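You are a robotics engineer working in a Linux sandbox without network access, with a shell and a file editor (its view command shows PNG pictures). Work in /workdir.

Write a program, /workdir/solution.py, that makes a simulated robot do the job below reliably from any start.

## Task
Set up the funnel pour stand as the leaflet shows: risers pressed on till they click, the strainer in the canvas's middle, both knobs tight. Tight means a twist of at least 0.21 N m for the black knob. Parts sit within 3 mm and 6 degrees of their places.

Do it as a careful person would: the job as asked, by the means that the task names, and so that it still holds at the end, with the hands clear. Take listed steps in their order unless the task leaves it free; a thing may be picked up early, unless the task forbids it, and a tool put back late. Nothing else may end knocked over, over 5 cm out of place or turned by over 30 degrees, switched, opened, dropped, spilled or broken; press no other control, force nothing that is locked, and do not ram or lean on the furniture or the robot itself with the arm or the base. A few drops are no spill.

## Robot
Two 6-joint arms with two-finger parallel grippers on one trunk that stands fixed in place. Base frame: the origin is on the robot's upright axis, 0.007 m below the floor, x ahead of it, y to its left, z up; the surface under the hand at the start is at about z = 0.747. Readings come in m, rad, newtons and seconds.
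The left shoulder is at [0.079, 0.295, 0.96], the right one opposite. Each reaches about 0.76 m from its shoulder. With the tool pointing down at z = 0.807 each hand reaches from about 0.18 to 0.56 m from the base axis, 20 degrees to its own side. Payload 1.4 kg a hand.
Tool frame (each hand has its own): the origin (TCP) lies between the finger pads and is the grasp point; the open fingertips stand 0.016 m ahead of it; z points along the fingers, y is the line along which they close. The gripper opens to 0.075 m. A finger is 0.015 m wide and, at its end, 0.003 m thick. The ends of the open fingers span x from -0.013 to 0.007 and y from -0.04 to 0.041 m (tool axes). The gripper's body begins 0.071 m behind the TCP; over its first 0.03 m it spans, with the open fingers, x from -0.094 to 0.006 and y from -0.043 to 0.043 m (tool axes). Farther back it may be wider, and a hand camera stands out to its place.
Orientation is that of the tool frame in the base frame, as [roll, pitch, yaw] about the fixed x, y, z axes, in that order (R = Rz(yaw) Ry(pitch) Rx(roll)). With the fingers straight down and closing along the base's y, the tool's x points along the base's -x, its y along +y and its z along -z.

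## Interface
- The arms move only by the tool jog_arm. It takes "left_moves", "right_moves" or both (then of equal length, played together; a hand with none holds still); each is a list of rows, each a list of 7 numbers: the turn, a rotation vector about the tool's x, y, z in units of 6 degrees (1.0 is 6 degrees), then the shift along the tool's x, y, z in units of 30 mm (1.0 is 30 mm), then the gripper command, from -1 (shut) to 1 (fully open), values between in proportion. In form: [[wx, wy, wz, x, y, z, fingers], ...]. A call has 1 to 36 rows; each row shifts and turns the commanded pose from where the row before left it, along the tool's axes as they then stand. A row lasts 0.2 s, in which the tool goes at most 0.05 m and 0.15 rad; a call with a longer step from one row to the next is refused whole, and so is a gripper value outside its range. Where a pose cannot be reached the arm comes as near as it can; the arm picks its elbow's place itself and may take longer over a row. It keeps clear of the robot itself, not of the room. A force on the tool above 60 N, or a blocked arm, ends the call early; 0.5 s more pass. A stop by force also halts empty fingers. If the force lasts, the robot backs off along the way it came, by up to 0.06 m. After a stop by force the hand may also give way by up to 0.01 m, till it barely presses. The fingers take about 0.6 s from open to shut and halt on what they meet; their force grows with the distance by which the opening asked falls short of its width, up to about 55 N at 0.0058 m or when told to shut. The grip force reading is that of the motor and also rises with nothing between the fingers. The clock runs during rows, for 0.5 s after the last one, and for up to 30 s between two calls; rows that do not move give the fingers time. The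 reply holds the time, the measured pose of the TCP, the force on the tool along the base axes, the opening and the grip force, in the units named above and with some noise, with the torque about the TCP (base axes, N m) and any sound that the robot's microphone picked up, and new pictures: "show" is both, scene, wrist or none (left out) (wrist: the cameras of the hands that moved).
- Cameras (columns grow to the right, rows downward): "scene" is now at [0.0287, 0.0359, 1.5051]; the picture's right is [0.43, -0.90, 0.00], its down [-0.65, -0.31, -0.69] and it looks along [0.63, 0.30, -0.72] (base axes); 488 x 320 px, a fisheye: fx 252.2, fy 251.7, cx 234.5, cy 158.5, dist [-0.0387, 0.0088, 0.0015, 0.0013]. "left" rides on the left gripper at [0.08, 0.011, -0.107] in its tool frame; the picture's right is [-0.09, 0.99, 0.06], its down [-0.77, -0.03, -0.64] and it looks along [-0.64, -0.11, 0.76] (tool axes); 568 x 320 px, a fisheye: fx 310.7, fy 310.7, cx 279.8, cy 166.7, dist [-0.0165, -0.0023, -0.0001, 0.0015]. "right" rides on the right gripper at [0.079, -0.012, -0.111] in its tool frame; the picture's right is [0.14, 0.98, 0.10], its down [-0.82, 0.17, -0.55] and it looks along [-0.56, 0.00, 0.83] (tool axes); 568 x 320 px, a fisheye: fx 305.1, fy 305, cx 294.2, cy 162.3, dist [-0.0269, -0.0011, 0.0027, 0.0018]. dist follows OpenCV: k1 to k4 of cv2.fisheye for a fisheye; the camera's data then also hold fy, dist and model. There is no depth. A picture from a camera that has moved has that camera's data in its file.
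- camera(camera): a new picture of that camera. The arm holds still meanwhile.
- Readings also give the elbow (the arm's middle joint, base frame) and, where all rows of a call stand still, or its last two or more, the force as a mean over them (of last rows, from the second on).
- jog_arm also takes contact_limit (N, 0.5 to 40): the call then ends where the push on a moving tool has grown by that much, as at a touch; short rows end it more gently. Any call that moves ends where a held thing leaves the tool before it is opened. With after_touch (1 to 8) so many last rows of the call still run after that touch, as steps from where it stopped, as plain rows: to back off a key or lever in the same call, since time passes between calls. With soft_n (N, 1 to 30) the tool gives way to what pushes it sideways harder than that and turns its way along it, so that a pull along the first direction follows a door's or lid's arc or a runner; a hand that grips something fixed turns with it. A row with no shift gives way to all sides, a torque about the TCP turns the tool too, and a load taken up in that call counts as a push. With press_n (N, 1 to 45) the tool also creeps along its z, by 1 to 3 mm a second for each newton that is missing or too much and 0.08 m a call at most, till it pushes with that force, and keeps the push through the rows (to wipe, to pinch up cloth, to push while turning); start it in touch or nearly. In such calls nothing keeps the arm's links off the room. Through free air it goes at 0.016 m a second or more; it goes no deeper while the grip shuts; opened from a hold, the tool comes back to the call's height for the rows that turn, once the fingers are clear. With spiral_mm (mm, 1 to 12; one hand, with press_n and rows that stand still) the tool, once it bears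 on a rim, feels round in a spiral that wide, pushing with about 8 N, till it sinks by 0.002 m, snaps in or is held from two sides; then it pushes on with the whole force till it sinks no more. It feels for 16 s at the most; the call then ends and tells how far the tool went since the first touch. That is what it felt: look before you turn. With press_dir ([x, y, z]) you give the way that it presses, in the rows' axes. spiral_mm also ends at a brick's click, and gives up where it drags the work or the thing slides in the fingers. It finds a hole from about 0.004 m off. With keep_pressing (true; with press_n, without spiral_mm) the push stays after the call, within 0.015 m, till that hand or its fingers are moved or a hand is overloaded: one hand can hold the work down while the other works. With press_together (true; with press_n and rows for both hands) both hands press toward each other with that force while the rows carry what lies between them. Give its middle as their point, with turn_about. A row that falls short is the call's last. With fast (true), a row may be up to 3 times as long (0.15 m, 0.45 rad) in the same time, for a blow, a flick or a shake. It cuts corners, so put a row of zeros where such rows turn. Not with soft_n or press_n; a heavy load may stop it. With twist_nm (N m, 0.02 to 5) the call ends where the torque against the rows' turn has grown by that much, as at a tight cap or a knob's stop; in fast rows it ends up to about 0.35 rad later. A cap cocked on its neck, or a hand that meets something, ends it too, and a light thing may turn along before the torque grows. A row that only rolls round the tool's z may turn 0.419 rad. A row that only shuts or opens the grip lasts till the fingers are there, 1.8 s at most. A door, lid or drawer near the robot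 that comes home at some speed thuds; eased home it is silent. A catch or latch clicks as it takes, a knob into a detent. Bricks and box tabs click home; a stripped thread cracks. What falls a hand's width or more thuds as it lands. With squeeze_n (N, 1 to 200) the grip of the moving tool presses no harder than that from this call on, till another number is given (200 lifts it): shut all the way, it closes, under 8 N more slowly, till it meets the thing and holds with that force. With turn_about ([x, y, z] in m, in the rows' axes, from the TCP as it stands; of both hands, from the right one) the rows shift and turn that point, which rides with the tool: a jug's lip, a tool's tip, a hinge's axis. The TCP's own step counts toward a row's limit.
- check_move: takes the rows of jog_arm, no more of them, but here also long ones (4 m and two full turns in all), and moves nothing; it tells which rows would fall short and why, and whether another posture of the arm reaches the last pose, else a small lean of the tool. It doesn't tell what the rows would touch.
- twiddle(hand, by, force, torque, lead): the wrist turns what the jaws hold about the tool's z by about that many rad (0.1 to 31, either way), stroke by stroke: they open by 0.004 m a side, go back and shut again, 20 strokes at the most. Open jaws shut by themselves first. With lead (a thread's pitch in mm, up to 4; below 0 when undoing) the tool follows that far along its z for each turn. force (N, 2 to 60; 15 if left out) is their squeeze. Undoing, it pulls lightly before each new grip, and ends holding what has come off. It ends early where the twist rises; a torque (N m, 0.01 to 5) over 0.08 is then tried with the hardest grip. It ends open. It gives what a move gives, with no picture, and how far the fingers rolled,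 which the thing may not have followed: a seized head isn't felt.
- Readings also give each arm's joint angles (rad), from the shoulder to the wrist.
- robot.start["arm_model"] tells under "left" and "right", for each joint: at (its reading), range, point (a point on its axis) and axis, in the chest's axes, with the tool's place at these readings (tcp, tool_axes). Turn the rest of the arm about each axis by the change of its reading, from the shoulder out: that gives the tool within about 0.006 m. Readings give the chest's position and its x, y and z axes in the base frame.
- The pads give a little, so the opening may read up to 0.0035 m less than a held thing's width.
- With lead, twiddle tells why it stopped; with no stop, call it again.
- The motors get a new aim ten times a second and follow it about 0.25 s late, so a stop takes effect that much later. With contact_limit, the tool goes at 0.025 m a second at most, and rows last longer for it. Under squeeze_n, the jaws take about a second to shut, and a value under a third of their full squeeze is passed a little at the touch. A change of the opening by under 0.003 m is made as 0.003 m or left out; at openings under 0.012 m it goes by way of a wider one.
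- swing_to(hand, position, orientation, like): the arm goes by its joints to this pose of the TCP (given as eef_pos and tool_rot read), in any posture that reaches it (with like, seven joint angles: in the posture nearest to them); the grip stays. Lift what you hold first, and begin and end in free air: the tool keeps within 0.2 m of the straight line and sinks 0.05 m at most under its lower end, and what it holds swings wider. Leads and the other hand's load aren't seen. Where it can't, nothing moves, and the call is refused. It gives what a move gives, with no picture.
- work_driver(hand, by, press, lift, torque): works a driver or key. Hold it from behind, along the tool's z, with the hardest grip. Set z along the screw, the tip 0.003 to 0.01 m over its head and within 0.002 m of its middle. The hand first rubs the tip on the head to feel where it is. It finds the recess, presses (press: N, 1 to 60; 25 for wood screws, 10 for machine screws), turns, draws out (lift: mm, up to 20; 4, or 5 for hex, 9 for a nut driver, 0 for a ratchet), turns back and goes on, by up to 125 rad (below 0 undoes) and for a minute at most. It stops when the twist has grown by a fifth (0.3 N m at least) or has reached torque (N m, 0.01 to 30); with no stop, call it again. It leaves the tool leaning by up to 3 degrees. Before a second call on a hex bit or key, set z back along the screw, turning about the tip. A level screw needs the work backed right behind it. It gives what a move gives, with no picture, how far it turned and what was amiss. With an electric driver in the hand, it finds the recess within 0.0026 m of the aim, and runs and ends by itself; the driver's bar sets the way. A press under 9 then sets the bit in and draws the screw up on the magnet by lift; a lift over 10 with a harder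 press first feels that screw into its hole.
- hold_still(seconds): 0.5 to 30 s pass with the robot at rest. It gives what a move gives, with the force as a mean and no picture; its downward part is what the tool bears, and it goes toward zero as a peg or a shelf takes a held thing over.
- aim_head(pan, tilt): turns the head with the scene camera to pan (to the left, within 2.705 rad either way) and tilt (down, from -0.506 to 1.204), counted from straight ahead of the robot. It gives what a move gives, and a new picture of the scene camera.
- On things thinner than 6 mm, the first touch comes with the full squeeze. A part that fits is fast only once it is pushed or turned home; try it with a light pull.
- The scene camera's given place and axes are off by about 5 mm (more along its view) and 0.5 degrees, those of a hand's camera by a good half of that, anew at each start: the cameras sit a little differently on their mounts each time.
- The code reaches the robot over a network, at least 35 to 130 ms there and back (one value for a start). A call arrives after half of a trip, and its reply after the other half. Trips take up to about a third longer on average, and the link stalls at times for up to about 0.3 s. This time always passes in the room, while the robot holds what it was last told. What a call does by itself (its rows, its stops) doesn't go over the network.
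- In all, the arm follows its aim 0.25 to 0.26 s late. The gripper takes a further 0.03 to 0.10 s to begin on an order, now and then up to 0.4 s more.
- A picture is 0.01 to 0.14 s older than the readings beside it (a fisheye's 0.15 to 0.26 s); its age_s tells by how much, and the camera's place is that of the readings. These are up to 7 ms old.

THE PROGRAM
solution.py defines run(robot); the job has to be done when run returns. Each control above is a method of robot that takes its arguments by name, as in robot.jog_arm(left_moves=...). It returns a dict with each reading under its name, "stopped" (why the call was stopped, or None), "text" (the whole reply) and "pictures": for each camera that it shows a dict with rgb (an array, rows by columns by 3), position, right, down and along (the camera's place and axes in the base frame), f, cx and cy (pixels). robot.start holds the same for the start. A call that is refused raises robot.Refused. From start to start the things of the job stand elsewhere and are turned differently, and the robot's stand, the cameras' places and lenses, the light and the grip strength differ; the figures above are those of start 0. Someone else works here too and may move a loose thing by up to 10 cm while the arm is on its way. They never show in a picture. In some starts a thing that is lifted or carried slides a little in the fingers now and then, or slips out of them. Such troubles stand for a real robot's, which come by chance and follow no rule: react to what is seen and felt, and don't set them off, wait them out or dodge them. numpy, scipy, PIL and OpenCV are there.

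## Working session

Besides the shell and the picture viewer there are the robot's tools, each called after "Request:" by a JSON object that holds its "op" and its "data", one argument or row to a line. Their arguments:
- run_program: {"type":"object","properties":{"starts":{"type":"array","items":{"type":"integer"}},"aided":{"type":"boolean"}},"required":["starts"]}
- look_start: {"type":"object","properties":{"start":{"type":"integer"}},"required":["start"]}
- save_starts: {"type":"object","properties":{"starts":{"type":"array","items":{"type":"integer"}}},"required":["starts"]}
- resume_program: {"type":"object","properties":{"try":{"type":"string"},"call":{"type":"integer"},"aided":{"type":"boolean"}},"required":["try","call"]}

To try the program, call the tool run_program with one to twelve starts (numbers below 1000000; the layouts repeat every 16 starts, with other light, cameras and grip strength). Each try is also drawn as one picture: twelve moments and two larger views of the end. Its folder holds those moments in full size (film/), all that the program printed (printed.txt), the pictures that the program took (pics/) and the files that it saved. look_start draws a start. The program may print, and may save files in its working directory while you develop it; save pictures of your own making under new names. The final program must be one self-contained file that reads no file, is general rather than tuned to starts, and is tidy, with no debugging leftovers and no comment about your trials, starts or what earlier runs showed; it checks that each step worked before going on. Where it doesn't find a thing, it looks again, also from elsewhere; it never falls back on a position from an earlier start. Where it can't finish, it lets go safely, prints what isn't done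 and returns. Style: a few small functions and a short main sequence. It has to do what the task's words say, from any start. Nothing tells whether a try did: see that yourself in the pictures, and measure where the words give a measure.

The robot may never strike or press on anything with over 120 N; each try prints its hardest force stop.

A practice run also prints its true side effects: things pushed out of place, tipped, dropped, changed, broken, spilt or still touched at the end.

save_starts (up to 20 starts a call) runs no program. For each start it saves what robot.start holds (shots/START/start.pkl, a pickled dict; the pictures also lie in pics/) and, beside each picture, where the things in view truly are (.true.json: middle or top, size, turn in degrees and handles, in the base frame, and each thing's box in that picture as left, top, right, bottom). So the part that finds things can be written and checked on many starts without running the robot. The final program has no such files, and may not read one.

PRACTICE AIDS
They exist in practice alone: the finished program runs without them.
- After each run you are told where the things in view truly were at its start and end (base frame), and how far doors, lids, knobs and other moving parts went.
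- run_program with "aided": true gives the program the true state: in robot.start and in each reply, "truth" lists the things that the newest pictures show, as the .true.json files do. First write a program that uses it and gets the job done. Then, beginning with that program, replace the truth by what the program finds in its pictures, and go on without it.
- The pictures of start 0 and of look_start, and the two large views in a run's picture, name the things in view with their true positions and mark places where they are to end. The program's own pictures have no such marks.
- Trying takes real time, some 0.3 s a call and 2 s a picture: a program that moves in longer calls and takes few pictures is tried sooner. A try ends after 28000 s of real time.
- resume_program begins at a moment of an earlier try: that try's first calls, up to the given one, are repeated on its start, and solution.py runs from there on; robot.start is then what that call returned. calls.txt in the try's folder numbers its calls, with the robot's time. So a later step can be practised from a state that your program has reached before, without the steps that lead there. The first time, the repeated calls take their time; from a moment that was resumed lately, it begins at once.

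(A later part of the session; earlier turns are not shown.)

```bash
cd /workdir && cat src/c_models.py src/d_arm.py
```

```text
# ---------------------------------------------------------------- the robot's shape and joints

FINGER_OUTLINE = np.array([(6.0, 23.1, -63), (8.2, 22.3, -52.7), (7.6, 6.35, -12.9), (7.4, 1.8, 13.4),
                           (5.5, 0.05, 16.85), (-7.15, -0.45, 13.3), (-41.7, 1.2, -27.4)])
FINGER_TIP = np.array([(7, 0, 16), (7, 2, 16), (-7, 0, 15), (-7, 2, 15), (7, 2, -65), (7, 14, -65), (-74, 2, -65)])
FINGER_ROOT = np.array([(7.5, 1, -12), (7.5, 6, -12), (8, 23, -53), (8, 23, -70), (8, 3, -70), (-40, 3, -70)])
FINGERS = {side: Shape([piece * [1, side, 1] for piece in (FINGER_TIP, FINGER_ROOT)]) for side in (1, -1)}
SLIDE = Shape([box((-94, -18), 58, (-90, -60)), box((-20, 8), (-60, 0), (-80, -61))])
LINKS = [Shape([box((-100, -20), 40, (-30, 270))], step=1000), Shape([box((-80, 36), 38, (-36, 110))], step=1000),
         Shape([box((-80, -8), 36, (-200, -80)), box((0, 100), 30, (-136, -95))], step=1000)]

# Balls (x, y, z, radius) that fill the moving parts, for keeping clear of things.
FINGER_BALLS = MM * np.array([(5, 1, 14, 2), (-5, 1, 13, 2), (3.5, 1, 4, 3.5), (-11, 1, 4, 3.5), (2, 2, -8, 5),
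                              (-10, 2, -8, 5), (-20, 2, -8, 5), (0, 5, -22, 7), (-16, 4, -22, 6), (-31, 3, -22, 6),
                              (-2, 8, -38, 10), (-24, 7, -38, 9), (-44, 4, -38, 8), (-4, 12, -56, 12),
                              (-30, 11, -56, 11), (-58, 9, -56, 10), (-84, 6, -66, 10)])
HAND_BALLS = MM * np.array([(x, y, -80, 15) for x in (-79, -44, -9) for y in (-31, 0, 31)]
                           + [(x, y, -70, 10) for x in (-84, -56, -28, -2) for y in (-49, 49)]
                           + [(-44, 0, z, 31) for z in (-110, -140, -170)]
                           + [(20, 0, -105, 14), (50, 0, -110, 14), (84, -12, -118, 16), (84, 12, -118, 16)])
WRIST_BALLS = MM * np.array([(0, 0, 0, 36), (-20, 0, 40, 34), (-45, 0, 74, 34)])
FOREARM_BALLS = MM * np.array([(-60, 0, z, 33) for z in (60, 110, 160, 205)])
TRUNK = Shape([box(172, 430, (700, 856))] + [lathe((85, 850), (85, 990), x=60, y=y, sides=12) for y in (-300, 300)], step=1000)

JOINT_LOW = np.array([-2.583, -1.535, 0.3, -1.535, 0.035, -2.059])
JOINT_HIGH = np.array([3.019, 2.059, 3.054, 1.535, 3.106, 2.059])
UPRIGHT, DOWN = np.eye(4), turn(np.pi * Y)


def hand_blockers(tool, width):
    return [(SLIDE, tool)] + [(FINGERS[side], tool @ shift(side * width / 2 * Y)) for side in FINGERS]


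def finger_outline(width):
    return Shape([], [((FINGER_OUTLINE + width / MM / 2 * Y) * [1, side, 1], X) for side in (1, -1)], step=2)


def links(side, q):
    """The poses of forearm, wrist and tool at joint angles q, for the right (side 1) or left (-1) arm."""
    q = np.moveaxis(q, -1, 0)
    shoulder = shift(0.06, -0.3 * side, 0.96) @ spin(Z, side * q[0]) @ shift(0.02 * X) @ spin(Y, q[1])
    forearm = shoulder @ shift(0.264 * Z) @ spin(Y, q[2])
    wrist = forearm @ shift(-0.06, 0, 0.245) @ spin(Y, q[3])
    roll = wrist @ shift(0.074 * Z) @ spin(X, side * (q[4] - np.pi / 2)) @ spin(Z, side * q[5])
    return forearm, wrist, roll @ shift(0.044, 0, 0.1663)


def joint_angles(side, tool):
    """The inverse of links. A pose out of reach gives an elbow angle below its limit."""
    R = tool[..., :3, :3]
    x, y, z = np.moveaxis(tool[..., :3, 3] - R @ [0.044, 0, 0.1663] - [0.06, -0.3 * side, 0.96], -1, 0)
    bearing = np.arctan2(y, x)
    R = spin(Z, -bearing)[..., :3, :3] @ R
    pitch = np.arctan2(R[..., 0, 2], R[..., 2, 2]) % (2 * np.pi)
    yaw, roll = -np.arcsin(R[..., 1, 2].clip(-1, 1)), np.arctan2(R[..., 1, 0], R[..., 1, 1])
    out, up = np.hypot(x, y) - 0.02 - 0.074 * np.sin(pitch), z - 0.074 * np.cos(pitch)
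    upper, fore = 0.264, np.hypot(0.06, 0.245)
    bend = np.arccos(((out ** 2 + up ** 2 - upper ** 2 - fore ** 2) / (2 * upper * fore)).clip(-1, 1))
    shoulder = np.arctan2(out, up) - np.arctan2(fore * np.sin(bend), upper + fore * np.cos(bend))
    elbow = bend + np.arctan2(0.06, 0.245)
    return np.stack([side * bearing, shoulder, elbow, pitch - shoulder - elbow, np.pi / 2 + side * yaw, side * roll], -1)


def strain(q):
    """A cost that grows as joints near their limits."""
    room = np.minimum(q - JOINT_LOW, JOINT_HIGH - q)
    return np.where(room.min(axis=-1) > 0.05, np.maximum([0.25, 0.25, 0.7, 0.25, 0.25, 0.25] - room, 0) ** 2 @ [40, 40, 14, 40, 40, 40], np.inf)


# ---------------------------------------------------------------- the kit

def grips(points, tilts, depth, leans=(0,)):
    """Tool poses in a part's frame that close along its y on a point, depth ahead of the TCP."""
    return np.array([shift(np.array(point) * MM) @ spin(X, lean * DEG) @ spin(Y, tilt * DEG) @ DOWN @ shift(-depth * MM * Z)
                     for point in points for lean in leans for tilt in tilts])


def lying(tilt, height, middle):
    """A resting pose: the part's axis tilted, with the point at `middle` along it at `height`."""
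    return shift(height * MM * Z) @ spin(Y, tilt * DEG) @ shift(-middle * MM * Z)


def prised(depth, dip):
    """The pose of a canvas in shut fingers that dip, against a level one that prises them apart. They reach depth over its edge."""
    tip = np.array([depth - 0.075, 0, 0.017])
    return shift(tip) @ spin(Y, dip) @ shift(-tip - (depth * np.sin(dip) + 0.017 * (np.cos(dip) - 1)) / 2 * Z)


class Kind:
    """What is known of a sort of thing. `sides` counts its equal turns about its own z."""

    def __init__(self, shape, sides, rests=(UPRIGHT,), grips=None, squeeze=200):
        self.shape, self.sides, self.grips, self.squeeze = shape, sides, grips, squeeze
        self.spare, self.weight, self.foot = 0.016, 0.0, np.zeros(3)
        self.play = np.array([2 * MM, 0.7 * MM, 2 * MM, 0.015, 0.06, 0.015])
        self.spins = self.turns = spin(Z, np.arange(sides) * 2 * np.pi / sides)
        self.rests, self.steady, self.drops, self.swivels = rests, rests[:1], self.spins, [0]
        self.body = self.detail = shape

    def width(self, grips):
        return np.ptp(apply(inv(grips), self.shape.corners)[..., 1], axis=-1)


ROUND = 24
PAN_FLOOR, POST_LENGTH, SPAN, PEG = 8.5, 126.0, 125.0, 42.0
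PAN_FITTINGS = ([box((s * SPAN - 17, s * SPAN + 17), 17, (PAN_FLOOR, 34)) for s in (-1, 1)]
                + [lathe((4.05, PAN_FLOOR), (4.05, 18.2), x=a * PEG, y=b * PEG, sides=12) for a in (-1, 1) for b in (-1, 1)]
                + [box(60, (-95.4, -90.3), (11.6, 20))])
SOCKET_MOUTHS = [hole(14.55, 34, x=s * SPAN, sides=4) for s in (-1, 1)]
PAN_RIM = np.vstack([lathe((10, 0), (12, 17), (11, 19), x=a * 142.3, y=b * 82.8, sides=16) for a in (-1, 1) for b in (-1, 1)])
PAN_DETAIL = Shape(PAN_FITTINGS, SOCKET_MOUTHS, step=3)
PAN_BODY = Shape([*PAN_FITTINGS, box(155, 95, (0, PAN_FLOOR))]
                 + [box(*span, (0, 20)) * [s, s, 1] for s in (-1, 1) for span in ((155, (89, 95)), ((149, 155), 95))])
PAN = Kind(Shape(PAN_FITTINGS, SOCKET_MOUTHS, [PAN_RIM], step=8), 1)
STAND = Kind(Shape([box(100, 30, (0, 4)), box(100, 22, (4, 36))], [hole(10, 36, x=x) for x in (-70, 0, 70)], step=8, bold=2), 2)
LEAFLET = Kind(Shape([np.array([(x, y, z) for y in (-210, 210) for x, z in ((-67, 0), (67, 265), (67, 0))], float)], step=12), 1)
REST = Kind(Shape([box(35, 35, (0, 50))], step=6), 4)
TRESTLE = Kind(Shape([box(84, 6, (0, 14))] + [box((x - 6, x + 6), 30, (0, 14)) for x in (-90, 90)], step=8), 2)

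RISER = Kind(Shape([lathe((15, 0), (15, 30)), lathe((6.7, 30), (6.7, 36.5), (3.8, 39))], [hole(4.5, 0, -Z)]), ROUND,
             [lying(90, 15, 19.5), UPRIGHT], np.concatenate([grips([(0, 0, 18)], np.arange(-135, 136, 7.5), 7),
                                                   shift(19.5 * MM * Z) @ spin(X, [-np.pi / 2, np.pi / 2]) @ shift(-8 * MM * Z)]))
KNOB = Kind(Shape([lathe((15.8, 5), (15.8, 16), sides=8), lathe((9, 0), (9, 5))], [hole(4.1, 16), hole(4.1, 0, -Z)]), 8,
            [UPRIGHT], grips([(0, 0, 11.5)], np.arange(-67.5, 46, 7.5), 9.5), 30)
STRAINER = Kind(Shape([lathe((18.6, 0), (25.8, 24.5))]), ROUND,
                [UPRIGHT], grips([(0, 0, 24)], np.arange(-60, 53, 7.5), 5), 7)
FUNNEL = Kind(Shape([lathe((3.8, 0), (8.9, 16), (8.9, 25)), lathe((12.4, 25), (12.4, 27), (23, 51), (23, 66))]), ROUND,
              [UPRIGHT, lying(71, 14.3, 33), lying(180, 33, 33)], grips([(0, 0, 58)], np.arange(-120, 121, 7.5), 4), 12)
POST = Kind(Shape([box(9.6, 9.6, (0, POST_LENGTH)), lathe((3.7, POST_LENGTH), (3.6, 142), sides=12)], step=6), 4,
            [lying(90, 10, 71)], np.concatenate([grips([(0, 0, 65), (0, 0, 90), (0, 0, 112)], np.arange(-130, 131, 5), 10.5),
                                              grips([(0, 0, 20), (0, 0, 40)], (-115, -90, -65, 65, 90, 115), 10.5)]))
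BRIDGE = Kind(Shape([box(145, 17.8, (0, 10))], [hole(4.5, 10, x=x) for x in (-SPAN, SPAN)]
                    + [hole(9.6, 10, x=x) for x in (-56, 0, 56)], step=8, bold=3), 2,
              [shift(14 * MM * Z)], grips([(-66, 0, 6)], np.arange(-45, 46, 7.5), 11, (0, -10, 10)))
CANVAS_EDGE = [shift(x * MM, y * MM, 8.5 * MM) @ spin(Z, yaw * DEG) @ spin(Y, np.pi / 2) @ spin(Z, roll * DEG)
               for x, y in ((-58, -10), (-58, 0), (-58, 10)) for yaw in range(-30, 31, 15) for roll in (-90, 90)]
CANVAS = Kind(Shape([box(75, 75, (0, 17))], step=8), 4, [shift(36 * MM * Z)], np.array(CANVAS_EDGE), 30)
CANVAS.spins = np.array([side @ prised(0.033, dip * DEG) for side in CANVAS.spins for dip in (15, 20, 25, 30, 35)])
CANVAS.spare, BRIDGE.foot = 0.028, -SPAN * MM * X
RISER.drops = np.array([side @ shift(abs(tilt) * 0.25 * MM * Z) @ spin(Y, tilt * DEG)
                        for side in RISER.spins for tilt in (0, -15, 15, -22.5, 22.5)])
PAN.body, PAN.detail = PAN_BODY, PAN_DETAIL
POST.weight, BRIDGE.weight, CANVAS.weight = 1.2, 0.6, 0.6
POST.play = BRIDGE.play = POST.play * [0.6, 0.5, 0.6, 0.5, 0.1, 0.5]
POST.swivels = BRIDGE.swivels = CANVAS.swivels = np.arange(-9, 10, 3) * DEG
RISER.steady, FUNNEL.steady, BRIDGE.steady, CANVAS.steady = RISER.rests, FUNNEL.rests[1:2], [], []

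# Colours: the lowest and highest redness, yellowness and brightness against the table.
WHITE, BLACK = ((-0.1, -0.1, -0.5), (0.16, 0.24, 2)), ((-0.1, -0.15, -3), (0.16, 0.2, -0.5))
YELLOW, WOOD = ((0.05, 0.8, -0.6), (0.4, 4, 2)), ((0.1, 0.2, -1.0), (0.6, 1.4, 0.5))
PINK, PURPLE = ((0.45, -0.2, -0.5), (1.1, 0.3, 1)), ((0.45, -1.2, -3), (2.0, -0.05, -0.3))
TEAL = (-2.5, -1.2, -3), (-0.5, -0.1, 0.2)
KIT = [("leaflet", LEAFLET, WHITE), ("drip pan", PAN, WHITE), ("canvas", CANVAS, WHITE), ("bridge", BRIDGE, WOOD),
       ("funnel stand", STAND, WOOD), ("strainer", STRAINER, PINK), ("purple funnel", FUNNEL, PURPLE),
       ("teal funnel", FUNNEL, TEAL), *[("riser", RISER, YELLOW)] * 4, *[("post", POST, WHITE)] * 2,
       ("white funnel", FUNNEL, WHITE), *[("knob", KNOB, BLACK)] * 2]


# ---------------------------------------------------------------- the arms

OPEN = 0.075
FRICTION = np.array([6.5, 6, 7, 9, 11, 11]) / 1000  # rad by which a joint's command leads before it moves
LOAD_FRICTION, DROOP = np.array([(0, 46, 32, 60, 60, 0), (0, 10, 27, 0, 0, 0)]) / 1000  # the same, per metre of gravity's lever
PLAY = np.array([3.5, 2.1, 0.6, 1.4, 2.5, 1.5]) / 1000  # rad by which a motor leads its link
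STIFFNESS = np.array([80, 80, 80, 10, 10, 10])  # N m per rad of lead
FINENESS = np.array([10, 10, 10, 1, 1, 1])  # of the tool's readings, against those of the joints
NEAR = np.array([0.8 * MM, 0.8 * MM, 2.2 * MM, 0.025, 0.025, 0.012])  # how far off the tool counts as there
RAISE = np.array([0, -0.1, 0, 0.1, 0, 0])
OUTLOOKS = np.array([spin(Z, yaw * DEG) @ spin(X, lean * DEG) @ spin(Y, tilt * DEG) @ DOWN
                     for yaw in range(0, 360, 15) for tilt in range(-30, 46, 15) for lean in range(-60, 61, 20)])


class Failure(Exception):
    """The job can't be finished."""


class Trouble(Failure):
    """A step didn't work; the part's job starts over from a fresh look."""


class Arm:
    """One arm. Joint angles q are as its motors read them; tool poses are where the tool truly is."""

    def __init__(self, robot, name, bench):
        self.robot, self.name, self.bench = robot, name, bench
        self.side = 1 if name == "right" else -1
        self.error, self.q, self.clicked, self.held, self.hold = np.zeros(9), np.zeros(6), False, None, None
        self.note(robot.start)
        self.aim, self.opening, self.view = self.motors, OPEN, View(robot.start["pictures"][name])
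        self.parked = joint_angles(self.side, shift(0.16, -0.54 * self.side, 1.0) @ spin(Z, -1.1 * self.side) @ DOWN)
        self.mount = self.given_mount = inv(self.reading) @ self.view.pose

    def note(self, reply):
        self.reply, self.width = reply, reply[self.name + "_gripper_width"]
        self.clicked |= "snap" in reply["text"]
        roll, pitch, yaw = reply[self.name + "_tool_rot"]
        self.reading = shift(reply[self.name + "_eef_pos"]) @ spin(Z, yaw) @ spin(Y, pitch) @ spin(X, roll)
        coarse = np.delete(reply[self.name + "_joint angles"], 2)
        slope = self.levers(coarse, (0, 0, 0)) * FINENESS
        self.motors = coarse + np.linalg.solve(slope @ slope.T + np.eye(6), slope @ (gap(links(self.side, coarse)[2], self.reading) * FINENESS))
        self.q = self.q.clip(self.motors - PLAY, self.motors + PLAY)
        if self.held:
            self.held.pose = self.tool @ self.hold

    def frames(self, q):
        return [shift(self.error[6:]) @ link for link in links(self.side, q + self.error[:6])]

    def joints(self, tool):
        return joint_angles(self.side, shift(-self.error[6:]) @ tool) - self.error[:6]

    @property
    def tool(self):
        return self.frames(self.q)[2]

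    @property
    def body(self):
        return hand_blockers(self.tool, self.width) + list(zip(LINKS, self.frames(self.q)))

    @property
    def other(self):
        return self.bench.arms[self.side > 0]

    @property
    def away(self):
        return abs(self.q - self.parked).max() < 0.2

    def levers(self, q, point=(-0.044, 0, -0.12)):
        """How a point in the tool's frame (by default the hand's middle) shifts and turns with each joint."""
        *moved, still = links(self.side, q + 1e-5 * np.eye(7, 6))[2] @ shift(point)
        return np.array([gap(still, pose) for pose in moved]) / 1e-5

    def drag(self, q):
        """The leads that the joints need against friction and against gravity."""
        lever = self.levers(q)[:, 2]
        load = self.held.kind.weight * self.levers(q, apply(self.hold, self.held.kind.shape.centre))[:, 2] if self.held else 0
        return FRICTION + LOAD_FRICTION * abs(lever), DROOP * lever + load / STIFFNESS

    def room(self, q, opening, reach, obstacles, load=np.zeros((0, 4))):
        """The clearance, up to reach, and the radius of each of the arm's balls at joint angles q."""
        forearm, wrist, tool = self.frames(q)
        half = np.multiply.outer(opening, shift(Y / 2) - np.eye(4))
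        groups = ((tool, HAND_BALLS), (tool + tool @ half, FINGER_BALLS), (tool - tool @ half, FINGER_BALLS * [1, -1, 1, 1]),
                  (wrist, WRIST_BALLS), (forearm, FOREARM_BALLS), (tool, load))
        centres = np.concatenate([apply(pose, balls[:, :3]) for pose, balls in groups], axis=1)
        radii = np.concatenate([balls[:, 3] for _, balls in groups])
        return np.minimum(distance(obstacles, centres, radii + reach), centres[..., 2] - self.bench.table) - radii, radii

    def effort(self, tools, opening, ignore=None):
        """A cost for each tool pose; infinite where it is out of reach or in something's way."""
        q = self.joints(tools)
        cost = strain(q)
        fine = np.isfinite(cost)
        if fine.any():
            room, radii = self.room(q[fine], np.broadcast_to(opening, cost.shape)[fine], 0.02, self.bench.obstacles(ignore))
            tight = np.maximum(1 - room / np.minimum(2 * MM + 1.2 * radii, 0.02), 0)
            cost[fine] += np.where(tight.max(axis=1) < 0.96, 4 * tight.max(axis=1) ** 3 + 0.5 * (tight ** 2).sum(axis=1), np.inf)
        return cost

    def jog(self, aims, **options):
        """Sends the commanded pose through these joint angles, one row each."""
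        poses = links(self.side, np.array([self.aim, *aims]))[2]
        rows = [np.r_[rotvec(step) / (6 * DEG), step[:3, 3] / 0.03, 2 * self.opening / OPEN - 1].tolist()
                for step in inv(poses[:-1]) @ poses[1:]]
        self.aim = aims[-1]
        for first in range(0, len(rows), 36):
            self.note(self.robot.jog_arm(**{self.name + "_moves": rows[first:first + 36]}, show="none", **options))
            if self.reply["stopped"]:
                why = self.reply["stopped"]
                self.relax()
                raise Trouble(why)
        if "out of reach" in self.reply["text"]:
            self.relax()
        return self.reply

    def relax(self):
        """Puts the commanded pose where the tool is."""
        self.aim = self.motors
        self.note(self.robot.swing_to(hand=self.name, position=self.reading[:3, 3].tolist(), like=np.insert(self.q, 2, 0).tolist(),
                                      orientation=Rotation.from_matrix(self.reading[:3, :3]).as_euler("xyz").tolist()))

    def follow(self, path, pace=0.035, **options):
        """Moves through joint angles, at pace metres a row, with each joint's command leading by its friction and load."""
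        aims, here = [self.aim], self.q
        friction, sag = self.drag(here)
        lead = (self.aim - here - sag).clip(-friction - 0.035, friction + 0.035) / friction
        for goal in path:
            sense = np.sign(goal - here) * (abs(goal - here) > 0.0012)
            lead += sense * np.maximum(1 - sense * lead, 0) * np.where(sense * lead > 0.5, 0.4, 1)
            lead[2] *= 1 if sense[2] else 0.5
            for q in np.linspace(here, goal, 2 + int(abs(goal - here).max() / 0.05)):
                friction, sag = self.drag(q)
                aims.append(q + lead * friction + sag)
            here = goal
        aims, self.q = np.array(aims), [self.q, *path][-2]
        poses = links(self.side, aims)[2]
        steps = np.array([gap(a, b) for a, b in zip(poses, poses[1:])])
        along = np.r_[0, np.cumsum(np.maximum(norm(steps[:, :3], axis=1) / pace, norm(steps[:, 3:], axis=1) / min(0.13, 10 * pace)) + 1e-9)]
        marks = along[-1] - np.r_[np.arange(1.0, along[-1])[::-1], 0.4, 0.1, 0, 0]
        return self.jog(np.column_stack([np.interp(marks, along, joint) for joint in aims.T]), **options)

    def move(self, tool, pace=0.02, **options):
        """Moves the tool in a straight line."""
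        step = gap(self.tool, tool)
        parts = np.linspace(0, 1, 2 + int(norm(step[:3]) / 0.03 + norm(step[3:]) / 0.2))[1:]
        return self.follow([self.joints(nudged(self.tool, step * part)) for part in parts], pace, **options)

    def travel(self, goal):
        """Goes to joint angles by a low way that keeps well clear of everything."""
        load, obstacles = np.zeros((0, 4)), self.bench.obstacles(self.held) + self.other.body
        if self.held:
            points = self.held.kind.shape.points
            load = np.insert(apply(self.hold, points[::1 + len(points) // 60]), 3, 2 * MM, axis=1)
        least, best = np.inf, None
        for up, down in sorted(itertools.product((0, 1, 2, 3, 5, 7), repeat=2), key=sum):
            if 0.02 * (up + down) < least:
                vias = [(q + k * RAISE).clip(JOINT_LOW + 0.04, JOINT_HIGH - 0.04) for q, k in ((self.q, up), (goal, down)) if k]
                path = [self.q, *vias, goal]
                q = np.vstack([np.linspace(a, b, 2 + int(abs(b - a).max() / 0.03))[1:] for a, b in zip(path, path[1:])])
                room = self.room(q, max(self.width, self.opening), 0.05, obstacles, load)[0].min(axis=1)
                cost = 0.02 * (up + down) + np.exp(-room[:-1] / 0.007).sum()
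                if cost < least: ROOM[0] = (up, down, room.min(), room.argmin(), len(room))
                least, best = min((least, best), (cost, path[1:]), key=lambda way: way[0])
        if least > 1.5: log("TIGHT", least, ROOM[0])
        self.follow(best)
        self.relax()

    def trim(self, tool, near=NEAR):
        """A small move. The big joints go in jerks, so the wrist stands in for them where it can. Tells whether the tool was there already."""
        point = apply(self.hold, self.held.kind.foot) if self.held else 0.01 * Z
        miss, slope = gap(self.tool @ shift(point), tool @ shift(point)) / near, self.levers(self.q, point) / near
        if abs(miss).max() < 1:
            return True
        for used in (0, 0, 0), (0, 1, 0), (0, 1, 1), (1, 0, 0), (1, 1, 0):
            weighted = slope * np.r_[used, 1, 1, 1][:, None] * [3, 3, 1, 1, 1, 1]
            step = np.linalg.lstsq(weighted.T, miss * [3, 3, 1, 1, 1, 1], rcond=1e-4)[0]
            if abs(miss - step @ slope).max() < 0.9 and abs(step).max() < 0.08:
                self.follow([self.q + step], 0.02)
                break
        else:
            used = (1, 1, 1)
            self.move(tool)
        log("    trim", used, miss * near * 1000, gap(self.tool @ shift(point), tool @ shift(point))[:3] * 1000, (self.aim - self.q - self.drag(self.q)[1]) / self.drag(self.q)[0])
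        return False

    def settle(self, tool, near=NEAR):
        return any(self.trim(tool, near) for _ in range(9))

    def touch(self, tool, below):
        """Lowers the tool toward a pose, and so far below it, till it bears on something. Returns its height over the pose."""
        heights = [np.inf] * 3
        for _ in range(40):
            heights.append(self.tool[2, 3] - tool[2, 3])
            friction, sag = self.drag(self.q)
            load = (self.aim - self.q - sag - 1.7 * friction)[1]
            if heights[-1] < -below or load > (-0.002 if heights[-4] - heights[-1] < 1.5 * MM else 0.01):
                break
            self.trim(shift((heights[-1] - 4 * MM) * Z) @ tool, NEAR * [1, 1, 0.5, 2, 2, 2])
        return heights[-1]

    def push(self, base, force):
        """Pushes the held part with a force, from joint angles base."""
        aim = base + self.levers(base, self.hold[:3, 3])[:, :3] @ force / STIFFNESS
        return self.jog([*np.linspace(self.aim, aim, 2 + int(abs(aim - self.aim).max() / 0.03))[1:], aim])

    def grip(self, opening, squeeze=200):
        """Sets the fingers. The joints' leads are taken off, lest the arm creep on meanwhile."""
        self.opening = min(opening, OPEN)
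        self.jog([self.motors + self.drag(self.q)[1]], squeeze_n=squeeze)

    def look(self):
        """A picture from the hand's camera; it also tells how a held part sits in the fingers."""
        view = View(self.robot.camera(camera=self.name)["pictures"][self.name])
        if self.held and self.held.kind is not CANVAS:
            kind, view.pose, view.blockers = self.held.kind, self.mount, hand_blockers(np.eye(4), self.width)
            hold, score = track(view, kind.shape, self.hold, kind.play, 20)
            if score < 0.5:
                slid, other = track(view, kind.shape, self.hold, kind.play, 20, (0, 0, 0.007, 0, 2.5 * kind.play[4], 0))
                hold = slid if other > score + 0.1 else hold
            log("hold", score, gap(self.hold, hold) * 1000)
            self.hold, self.held.pose = hold, self.tool @ hold
        view.pose, view.blockers = self.tool @ self.mount, hand_blockers(self.tool, self.width) + self.other.body
        return view

    def outlooks(self, point, far, slant=0.0, across=0 * Z):
        """Joint angles from which the camera sees a point beyond the fingertips, with a cost for each, the best first."""
        sight = unit(0.03 * Z - self.mount[:3, 3])
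        tools = np.concatenate([shift(point) @ OUTLOOKS @ shift(-self.mount[:3, 3] - k * far * sight) for k in (1, 1.3, 1.7)])
        q, sights = self.joints(tools), tools[:, :3, :3] @ sight
        cost = np.repeat([0, 0.8, 2], len(OUTLOOKS)) + 0.15 * abs(q - self.q).max(axis=1)
        cost += (2 + 16 * slant) * (np.arccos(-sights[:, 2]) - slant) ** 2 + 8 * (sights @ across) ** 4
        best = np.argsort(cost + strain(q))[:600]
        cost = cost[best] + self.effort(shift(-0.02 * Z) @ tools[best], OPEN) / 2 + strain(q[best]) / 2
        order = np.argsort(cost)[:np.isfinite(cost).sum()]
        return q[best][order], cost[order]
```

```bash
cd /workdir && cat src/e_bench.py src/f_plan.py
```

```text
# ---------------------------------------------------------------- the bench

FOUND, SURE = 0.32, 0.45  # the lowest scores that count as a sighting, and as a sure one
FLOORS = {PAN: PAN_FLOOR * MM, CANVAS: 17 * MM}


class Thing:
    def __init__(self, name, kind, colour):
        self.name, self.kind, self.colour = name, kind, colour
        self.pose = self.origin = None
        self.seen = self.placed = self.perched = self.badly_held = False

    @property
    def centre(self):
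        return apply(self.pose, self.kind.shape.centre)


class Bench:
    """The table, what is on it and the two arms that work there."""

    def __init__(self, robot):
        self.robot, self.table, self.top, self.head_error = robot, 0.74, None, np.eye(4)
        self.things = [Thing(*entry) for entry in KIT]
        self.pan, = self.named("drip pan")
        self.setbacks = 0
        self.arms = [Arm(robot, name, self) for name in ("right", "left")]

    @property
    def holder(self):
        return next((arm for arm in self.arms if arm.held), None)

    def named(self, name):
        return [thing for thing in self.things if thing.name == name]

    def obstacles(self, *ignored):
        return [(TRUNK, UPRIGHT)] + [(t.kind.body, t.pose) for t in self.things if t not in ignored and t.pose is not None]

    def cover(self, *ignored):
        return self.obstacles(*ignored, *self.named("support"))

    def move(self, thing, pose):
        """Notes a thing's new pose; the pan and what is placed on it go together."""
        if thing.placed:
            step = pose @ inv(thing.pose)
            for other in self.things:
                other.pose = step @ other.pose if other.placed else other.pose
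        thing.pose = pose

    def level(self, point):
        """The height of what lies under a point: the table, the pan's floor or the canvas on its risers."""
        floors = [t.pose[2, 3] + FLOORS[t.kind] for t in self.things if t.placed and t.kind in FLOORS
                  and (abs(apply(inv(t.pose), point)[:2]) < t.kind.shape.half[:2]).all()]
        return max(floors, default=self.table)

    def search(self, view, thing, middle, span):
        view.others = self.cover(thing)
        level = self.table if max(span) > 0.15 else self.level(middle)
        score, pose = search(view, thing, np.r_[middle[:2], level], span)
        if pose is not None:
            pose = stud_first(view, thing, pose)
            pose[2, 3] += max(level - thing.kind.shape.bottom(pose), 0)
        return score, pose

    def use(self, arm):
        """Gets every other arm out of the way."""
        for other in self.arms:
            if other is not arm and not other.away:
                other.travel(other.parked)
        return arm

    def look_down(self, y):
        """The head's picture of the table around a line straight ahead, y to the left."""
        view = View(self.robot.aim_head(pan=1.8 * y, tilt=1.0)["pictures"]["scene"])
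        view.pose, view.blockers = self.head_error @ view.pose, [(TRUNK, shift(-0.012 * X)), *self.arms[0].body, *self.arms[1].body]
        return view

    def look_at(self, point, far, choice=0):
        """A hand's picture of a point; each choice looks from another side."""
        options = [(cost + 2 * arm.away, arm, q)
                   for arm in self.arms for q, cost in zip(*arm.outlooks(point, far, (0.4, 0.55, 0.1)[choice]))]
        if not options:
            raise Trouble("no hand can look there")
        for _ in range(choice + 1):
            _, arm, q = min(options, key=lambda option: option[0])
            options = [option for option in options if option[1] is not arm or norm(option[2] - q) > 1.0] or options
        arm.opening = arm.opening if arm.held else OPEN
        self.use(arm).travel(q)
        return arm.look()


def survey(bench, things):
    """Finds things with the head's camera."""
    bench.use(None)
    views = {y: bench.look_down(y) for y in (0.25, -0.25)}
    for thing in things:
        x, depth = (0.78, 0.15) if thing.kind is LEAFLET else (0.49, 0.32)
        found = [(*bench.search(view, thing, (x, y), (depth, 0.32)), view) for y, view in views.items()]
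        score, pose, view = max(found, key=lambda entry: entry[0])
        if thing is bench.pan:
            stripe = np.linspace((-0.05, -0.093, 0.018), (0.05, -0.093, 0.018), 9)
            pose = max(pose, pose @ spin(Z, np.pi), key=lambda p: tint(view.sample(view.rgb, view.project(apply(p, stripe))))[:, 0].mean())
        bench.move(thing, pose)
        log("survey", thing.name, score, thing.centre, thing.pose[:3, 2])
    return views


def review(bench, view, thing):
    """Brings the poses of a thing's loose neighbours up to date."""
    for other in bench.things:
        if other.pose is not None and not other.placed and other is not thing and other.kind is not TRESTLE:
            if other.kind.body.distance(apply(inv(other.pose), thing.centre[None]))[0] < 0.1 + thing.kind.shape.radius / 2:
                if other.kind is LEAFLET:
                    view.others = bench.cover(other)
                    pose, score = track(view, LEAFLET.shape, other.pose, RESTING[:5] + [0.02], 20, (0.015, 0.015, 0, 0, 0, 0))
                elif view.shows(other.centre[None]).all():
                    score, pose = bench.search(view, other, other.centre, [0.06 if other.kind is FUNNEL else 0.025] * 2)
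                else:
                    continue
                log("  review", other.name, score, pose is not None and (apply(pose, other.kind.shape.centre) - other.centre) * 1000)
                if score > FOUND + 0.05:
                    other.pose, other.seen = pose, True


def hunt(bench, thing):
    """Looks the table over with the hands' cameras, and takes what is most like the thing."""
    last = bench.pan.centre if thing.pose is None else thing.centre
    spots = [np.array([x, bench.pan.centre[1] + y, bench.table]) for x in (0.34, 0.62) for y in (-0.42, -0.22, 0, 0.28)]
    best = 0.0
    for spot in sorted(spots, key=lambda spot: norm(spot - last)):
        score, pose = bench.search(bench.look_at(spot, 0.32), thing, spot, (0.17, 0.17))
        log("hunt", thing.name, spot, score, pose is not None and pose[:3, 3])
        if score > best:
            best, thing.pose = max((best, thing.pose), (score - 0.05 * (norm(pose[:3, 3] - last) > 0.15), pose), key=lambda found: found[0])
        if best > SURE:
            break


def locate(bench, thing, rounds=3):
    """Finds a loose thing from close by; where it is gone, looks for it all over. Tells whether it is found."""
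    for attempt in range(rounds):
        if attempt or thing.pose is None:
            hunt(bench, thing)
        for choice in range(3):
            before = thing.centre
            view = bench.look_at(before, 0.2 + 0.6 * thing.kind.shape.radius, choice)
            review(bench, view, thing)
            score, pose = bench.search(view, thing, before, (0.025, 0.025))
            if score < SURE:
                score, pose = max((score, pose), bench.search(view, thing, before, (0.12, 0.12)), key=lambda found: found[0])
            log("locate", thing.name, score, pose is not None and ((apply(pose, thing.kind.shape.centre) - before) * 1000, pose[:3, 2]))
            if score > FOUND:
                thing.pose = pose
                if norm(thing.centre - before) < 0.035 and (score > SURE - 0.03 * choice or attempt):
                    return True
            elif choice:
                break
    thing.pose = None
    return False


def sight_pan(bench, view):
    guess, slack = bench.pan.pose, [0.02] * 3 + [0.1] * 3
    rough = max((fit([view], PAN.shape, move @ guess, slack, widths=(8, 5, 2.5, 1.3))
                 for move in slide(view, PAN.shape, guess, 44, 3)), key=lambda found: found[1])
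    return fit([view], PAN_DETAIL, rough[0], slack, widths=(3, 2, 1.3))


def calibrate(bench):
    """Finds each arm's joint errors, its camera's seat and the pan's pose from pictures of the pan."""
    first, sightings = bench.pan.pose, []
    spread = np.r_[0.008, 0.008, 0.008, 0.01, np.tile([0.015, 0.015, 0.012, 0.05, 0.03, 0.06, 0.007, 0.007, 0.007], 2)]

    def misfit(x):
        values = x * spread
        bench.pan.pose = nudged(first, np.r_[values[:3], 0, 0, values[3]])
        bench.arms[0].error, bench.arms[1].error = values[4:13], values[13:]
        return np.concatenate([x] + [weight @ gap(arm.frames(q)[2] @ arm.mount @ seen, bench.pan.pose) for arm, q, seen, weight in sightings])

    x = np.zeros(len(spread))
    for arm in bench.arms:
        choices, cost = bench.use(arm).outlooks(bench.pan.centre, 0.29)
        apart, views = np.full(len(choices), 2.0), []
        while len(views) < 8 and sum(s[0] is arm for s in sightings) < 5:
            goal = choices[np.argmax(apart - 0.3 * cost)]
            apart = np.minimum(apart, norm(choices - goal, axis=1))
            arm.travel(goal)
            view = arm.look()
            pose, score, info = sight_pan(bench, view)
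            if score > 0.45:
                noise = 4 * inv(info + np.eye(6)) + np.diag([0.8 * MM] * 3 + [0.3 * DEG] * 3) ** 2
                sightings.append((arm, arm.q, inv(view.pose) @ pose, np.linalg.cholesky(inv(noise)).T))
            log("sight", arm.name, score, gap(pose, bench.pan.pose) * 1000)
            view.pose, view.blockers = arm.given_mount, []
            views.append(view)
            seat = fit(views, finger_outline(OPEN), np.eye(4), [0.003] * 3 + [0.004] * 3, widths=(12, 8, 5, 2.5, 1.3))[0]
            arm.mount = inv(seat) @ arm.given_mount
            x = least_squares(misfit, x).x
            misfit(x)
            bench.table = bench.pan.pose[2, 3]
        if sum(s[0] is arm for s in sightings) < 3:
            return False
    log("calibrated", x, misfit(x)[len(x):].std(), bench.pan.pose[:3, 3])
    return True


def take_stock(bench):
    """Finds everything, and ties arms and cameras to the pan, which has to lie still meanwhile."""
    for _ in range(4):
        for thing in bench.things:
            thing.pose = None
        survey(bench, bench.things)
        seen = bench.pan.pose
        if calibrate(bench):
            known = bench.pan.pose
            survey(bench, [bench.pan])
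            if norm(gap(seen, bench.pan.pose)[:2]) < 0.012:
                break
    else:
        raise Trouble("the hands' cameras don't find the drip pan")
    bench.head_error = shift(gap(seen, known)[:3])
    for thing in bench.things:
        thing.pose = bench.head_error @ thing.pose
        thing.pose[2, 3] = bench.table + min(thing.kind.rests, key=lambda rest: abs(rest[2, 2] - thing.pose[2, 2]))[2, 3]
    bench.pan.pose, bench.pan.seen, bench.pan.placed = known, True, True
    for thing in bench.things:
        if not thing.seen and thing.kind.grips is not None:
            locate(bench, thing, 2)
    for name, kind in ("canvas", REST), ("bridge", TRESTLE):
        part, = bench.named(name)
        if part.pose is None:
            raise Trouble("the %s isn't to be found" % name)
        bench.things.append(Thing("support", kind, WOOD))
        bench.things[-1].pose = part.pose @ inv(part.kind.rests[0])
    sides = ConvexHull([t.centre[:2] for t in bench.things if t.pose is not None]).equations
    spots = np.mgrid[0.2:0.7:0.02, -0.6:0.6:0.02, 1:2].reshape(3, -1).T
    spots = spots[(spots @ sides.T).max(axis=1) < 0] * [1, 1, bench.table]
    bench.top = spots[BRIDGE.shape.distance(apply(inv(part.pose), spots)) > 0.045, :2]


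# ---------------------------------------------------------------- choosing how to hold and pass a part

BACK, LIFT = 0.04, 0.04
PASS_COST = 6.0
STROKE = np.pi / 4  # by which a hand must be able to go round a knob
PINCHES = np.concatenate([spin(Z, yaw * DEG) @ grips([(0, 0, 4)], np.arange(-60, 61, 2.5), depth)
                          for yaw in range(0, 360, 10) for depth in (11, 14)])
RAKES = np.array([spin(Z, yaw * DEG) @ spin(Y, tilt * DEG) @ DOWN @ spin(Z, roll * DEG) @ shift(-0.016 * Z)
                  for yaw in range(-16, 17, 4) for tilt in range(-70, -20, 2) for roll in range(-90, 91, 10)])
SIGHT_LINE = np.linspace((0.06, 0, -0.11), (0.016, 0, -0.022), 5)  # from the camera to a part, as the hand comes near


def handholds(arm, thing, poses, turns, grips, upright=2.0, swing=0.0):
    """For each pose of a thing and each grip: the lowest cost over the thing's turns, and that tool pose."""
    tools = poses[:, None, None] @ turns[:, None] @ grips
    cost = upright * (1 + tools[..., 2, 2]) + 8 * tools[..., 2, 1] ** 2 + 40 * (1 - turns[:, None, 2, 2])
    cost[(tools[..., 2, 2] > 0.01) | (tools[..., 2, :] @ [-0.04, 0, -0.08, 1] < arm.bench.table + 0.03)] = np.inf
    opening = np.broadcast_to(np.minimum(thing.kind.width(grips) + thing.kind.spare, OPEN), cost.shape)
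    swung = [poses[:, None, None] @ (turns @ spin(Z, -part * swing))[:, None] @ grips for part in (0.5, 1.1) if swing]
    for moved in tools, tools @ shift(-BACK * Z), shift(LIFT * Z) @ tools, *swung:
        fine = np.isfinite(cost)
        cost[fine] += arm.effort(moved[fine], opening[fine], thing) * (1 if moved is tools else 0.4)
    fine = np.isfinite(cost)
    cost[fine] += 6 * (distance(arm.bench.cover(thing), apply(tools[fine], SIGHT_LINE), 0.01).min(axis=1) < 5 * MM)
    best = cost.argmin(axis=1)
    return cost.min(axis=1), np.take_along_axis(tools, best[:, None, :, None, None], axis=1)[:, 0]


def blindness(kind, grips):
    """A cost for grips with which the hand's camera doesn't look down on the upright part's foot."""
    x, _, z = (apply(inv(grips), kind.foot[None])[:, 0] - [0.08, 0, -0.11]).T
    aside = np.maximum(abs(np.arctan2(-x, z) - 35 * DEG) - 15 * DEG, 0)
    flat = np.maximum(np.arccos(grips[:, 2, :3] @ [0.57, 0, -0.82]) - 42 * DEG, 0)
    return np.where(aside < 12 * DEG, 50 * aside ** 2 + 25 * flat ** 3, np.inf)


def awkwardness(bench, thing):
    if thing.pose is None:
        return np.inf
    return min(handholds(arm, thing, thing.pose[None], thing.kind.spins, thing.kind.grips)[0].min() for arm in bench.arms)


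def pinches(bench, thing):
    """The handiest of all fingertip grips on a thing, for when no proper grip reaches it."""
    places = apply(thing.pose, np.outer([0.012, 0.065, 0.115], Z)) if thing.kind is POST else [thing.centre]
    tips = np.concatenate([inv(thing.pose) @ shift(place) @ PINCHES for place in places])
    tips = tips[thing.kind.width(tips) < thing.kind.width(tips).min() + 0.012]
    cost = np.minimum(*(handholds(arm, thing, thing.pose[None], UPRIGHT[None], tips)[0][0] for arm in bench.arms))
    return tips[np.argsort(cost)[:min(5, (cost < 35).sum())]]


def free_spots(bench, thing):
    """Resting poses for a thing on clear parts of the table, well apart."""
    shape, spots = thing.kind.shape, np.insert(bench.top, 2, bench.table + 0.01, axis=1)
    worth = distance(bench.obstacles(thing), spots, shape.radius + 0.05) - 0.1 * abs(spots[:, 0] - 0.4) - 0.03 * abs(spots[:, 1])
    ways = [spin(Z, yaw * DEG) @ rest for rest in thing.kind.steady for yaw in range(0, 30 if rest is UPRIGHT else 360, 30)]
    poses = []
    for _ in range(12):
        spot = spots[worth.argmax()] - 0.01 * Z
        worth[norm(spots - spot, axis=1) < 0.07] = -np.inf
        poses += [shift(spot) @ way for way in ways]
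    poses = np.reshape(poses, (-1, 4, 4))
    return poses[distance(bench.obstacles(thing), apply(poses, shape.points[::5]), 0.02).min(axis=1) > 0.016]


def plan(bench, thing, goal):
    """The first leg of the easiest way to the goal: arm, grip, the tool's pose for it, the thing's next pose and whether that is the goal."""
    def both(poses, turns, **options):
        return [np.stack(x, axis=1) for x in zip(*(handholds(arm, thing, poses, turns, grips, **options) for arm in bench.arms))]

    kind, holder = thing.kind, bench.holder
    extra = [inv(holder.hold)] if holder else pinches(bench, thing) if thing.badly_held else []
    grips = np.array([*kind.grips, *extra])
    (take,), (grasps,) = both(thing.pose[None], kind.spins)
    take += bench.setbacks * np.random.default_rng(bench.setbacks).random(take.shape)  # a retry takes another grip
    if holder:
        take[:], take[bench.arms.index(holder), -1] = np.inf, 0
    put, tools = both(goal[None], kind.spins, upright=60.0 if kind is RISER else 2.0, swing=STROKE * (kind is KNOB))
    put += blindness(kind, grips)
    if thing.badly_held:
        put[..., len(kind.grips):] = np.inf
    spots = free_spots(bench, thing)
    if (take + put).min() > take.min() + put.min() + PASS_COST and len(spots):
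        retake, (drop, drop_tools) = both(spots, kind.spins)[0], both(spots, kind.drops)
        retake[..., len(kind.grips):] = np.inf
        tools = np.concatenate([tools, drop_tools])
        for _ in range(3):
            onward = (retake + put.min(axis=0)).min(axis=(1, 2), keepdims=True)
            put = np.concatenate([put[:1], drop + onward + PASS_COST])
    spot, arm, grip = np.unravel_index((take + put).argmin(), put.shape)
    log("plan", thing.name, "take", take.min(axis=1), "put", put[0].min(axis=1), "total", (take + put).min(), "spot", spot, "arm", arm, "grip", grip,
        take[arm, grip], grasps[arm, grip][:3, 2], tools[spot, arm, grip][:3, 2], tools[spot, arm, grip][:3, 3])
    if not np.isfinite((take + put).min()):
        raise Trouble("no hand can bring the %s to its place" % thing.name)
    return bench.arms[arm], grips[grip], grasps[arm, grip], tools[spot, arm, grip] @ inv(grips[grip]), spot == 0
```

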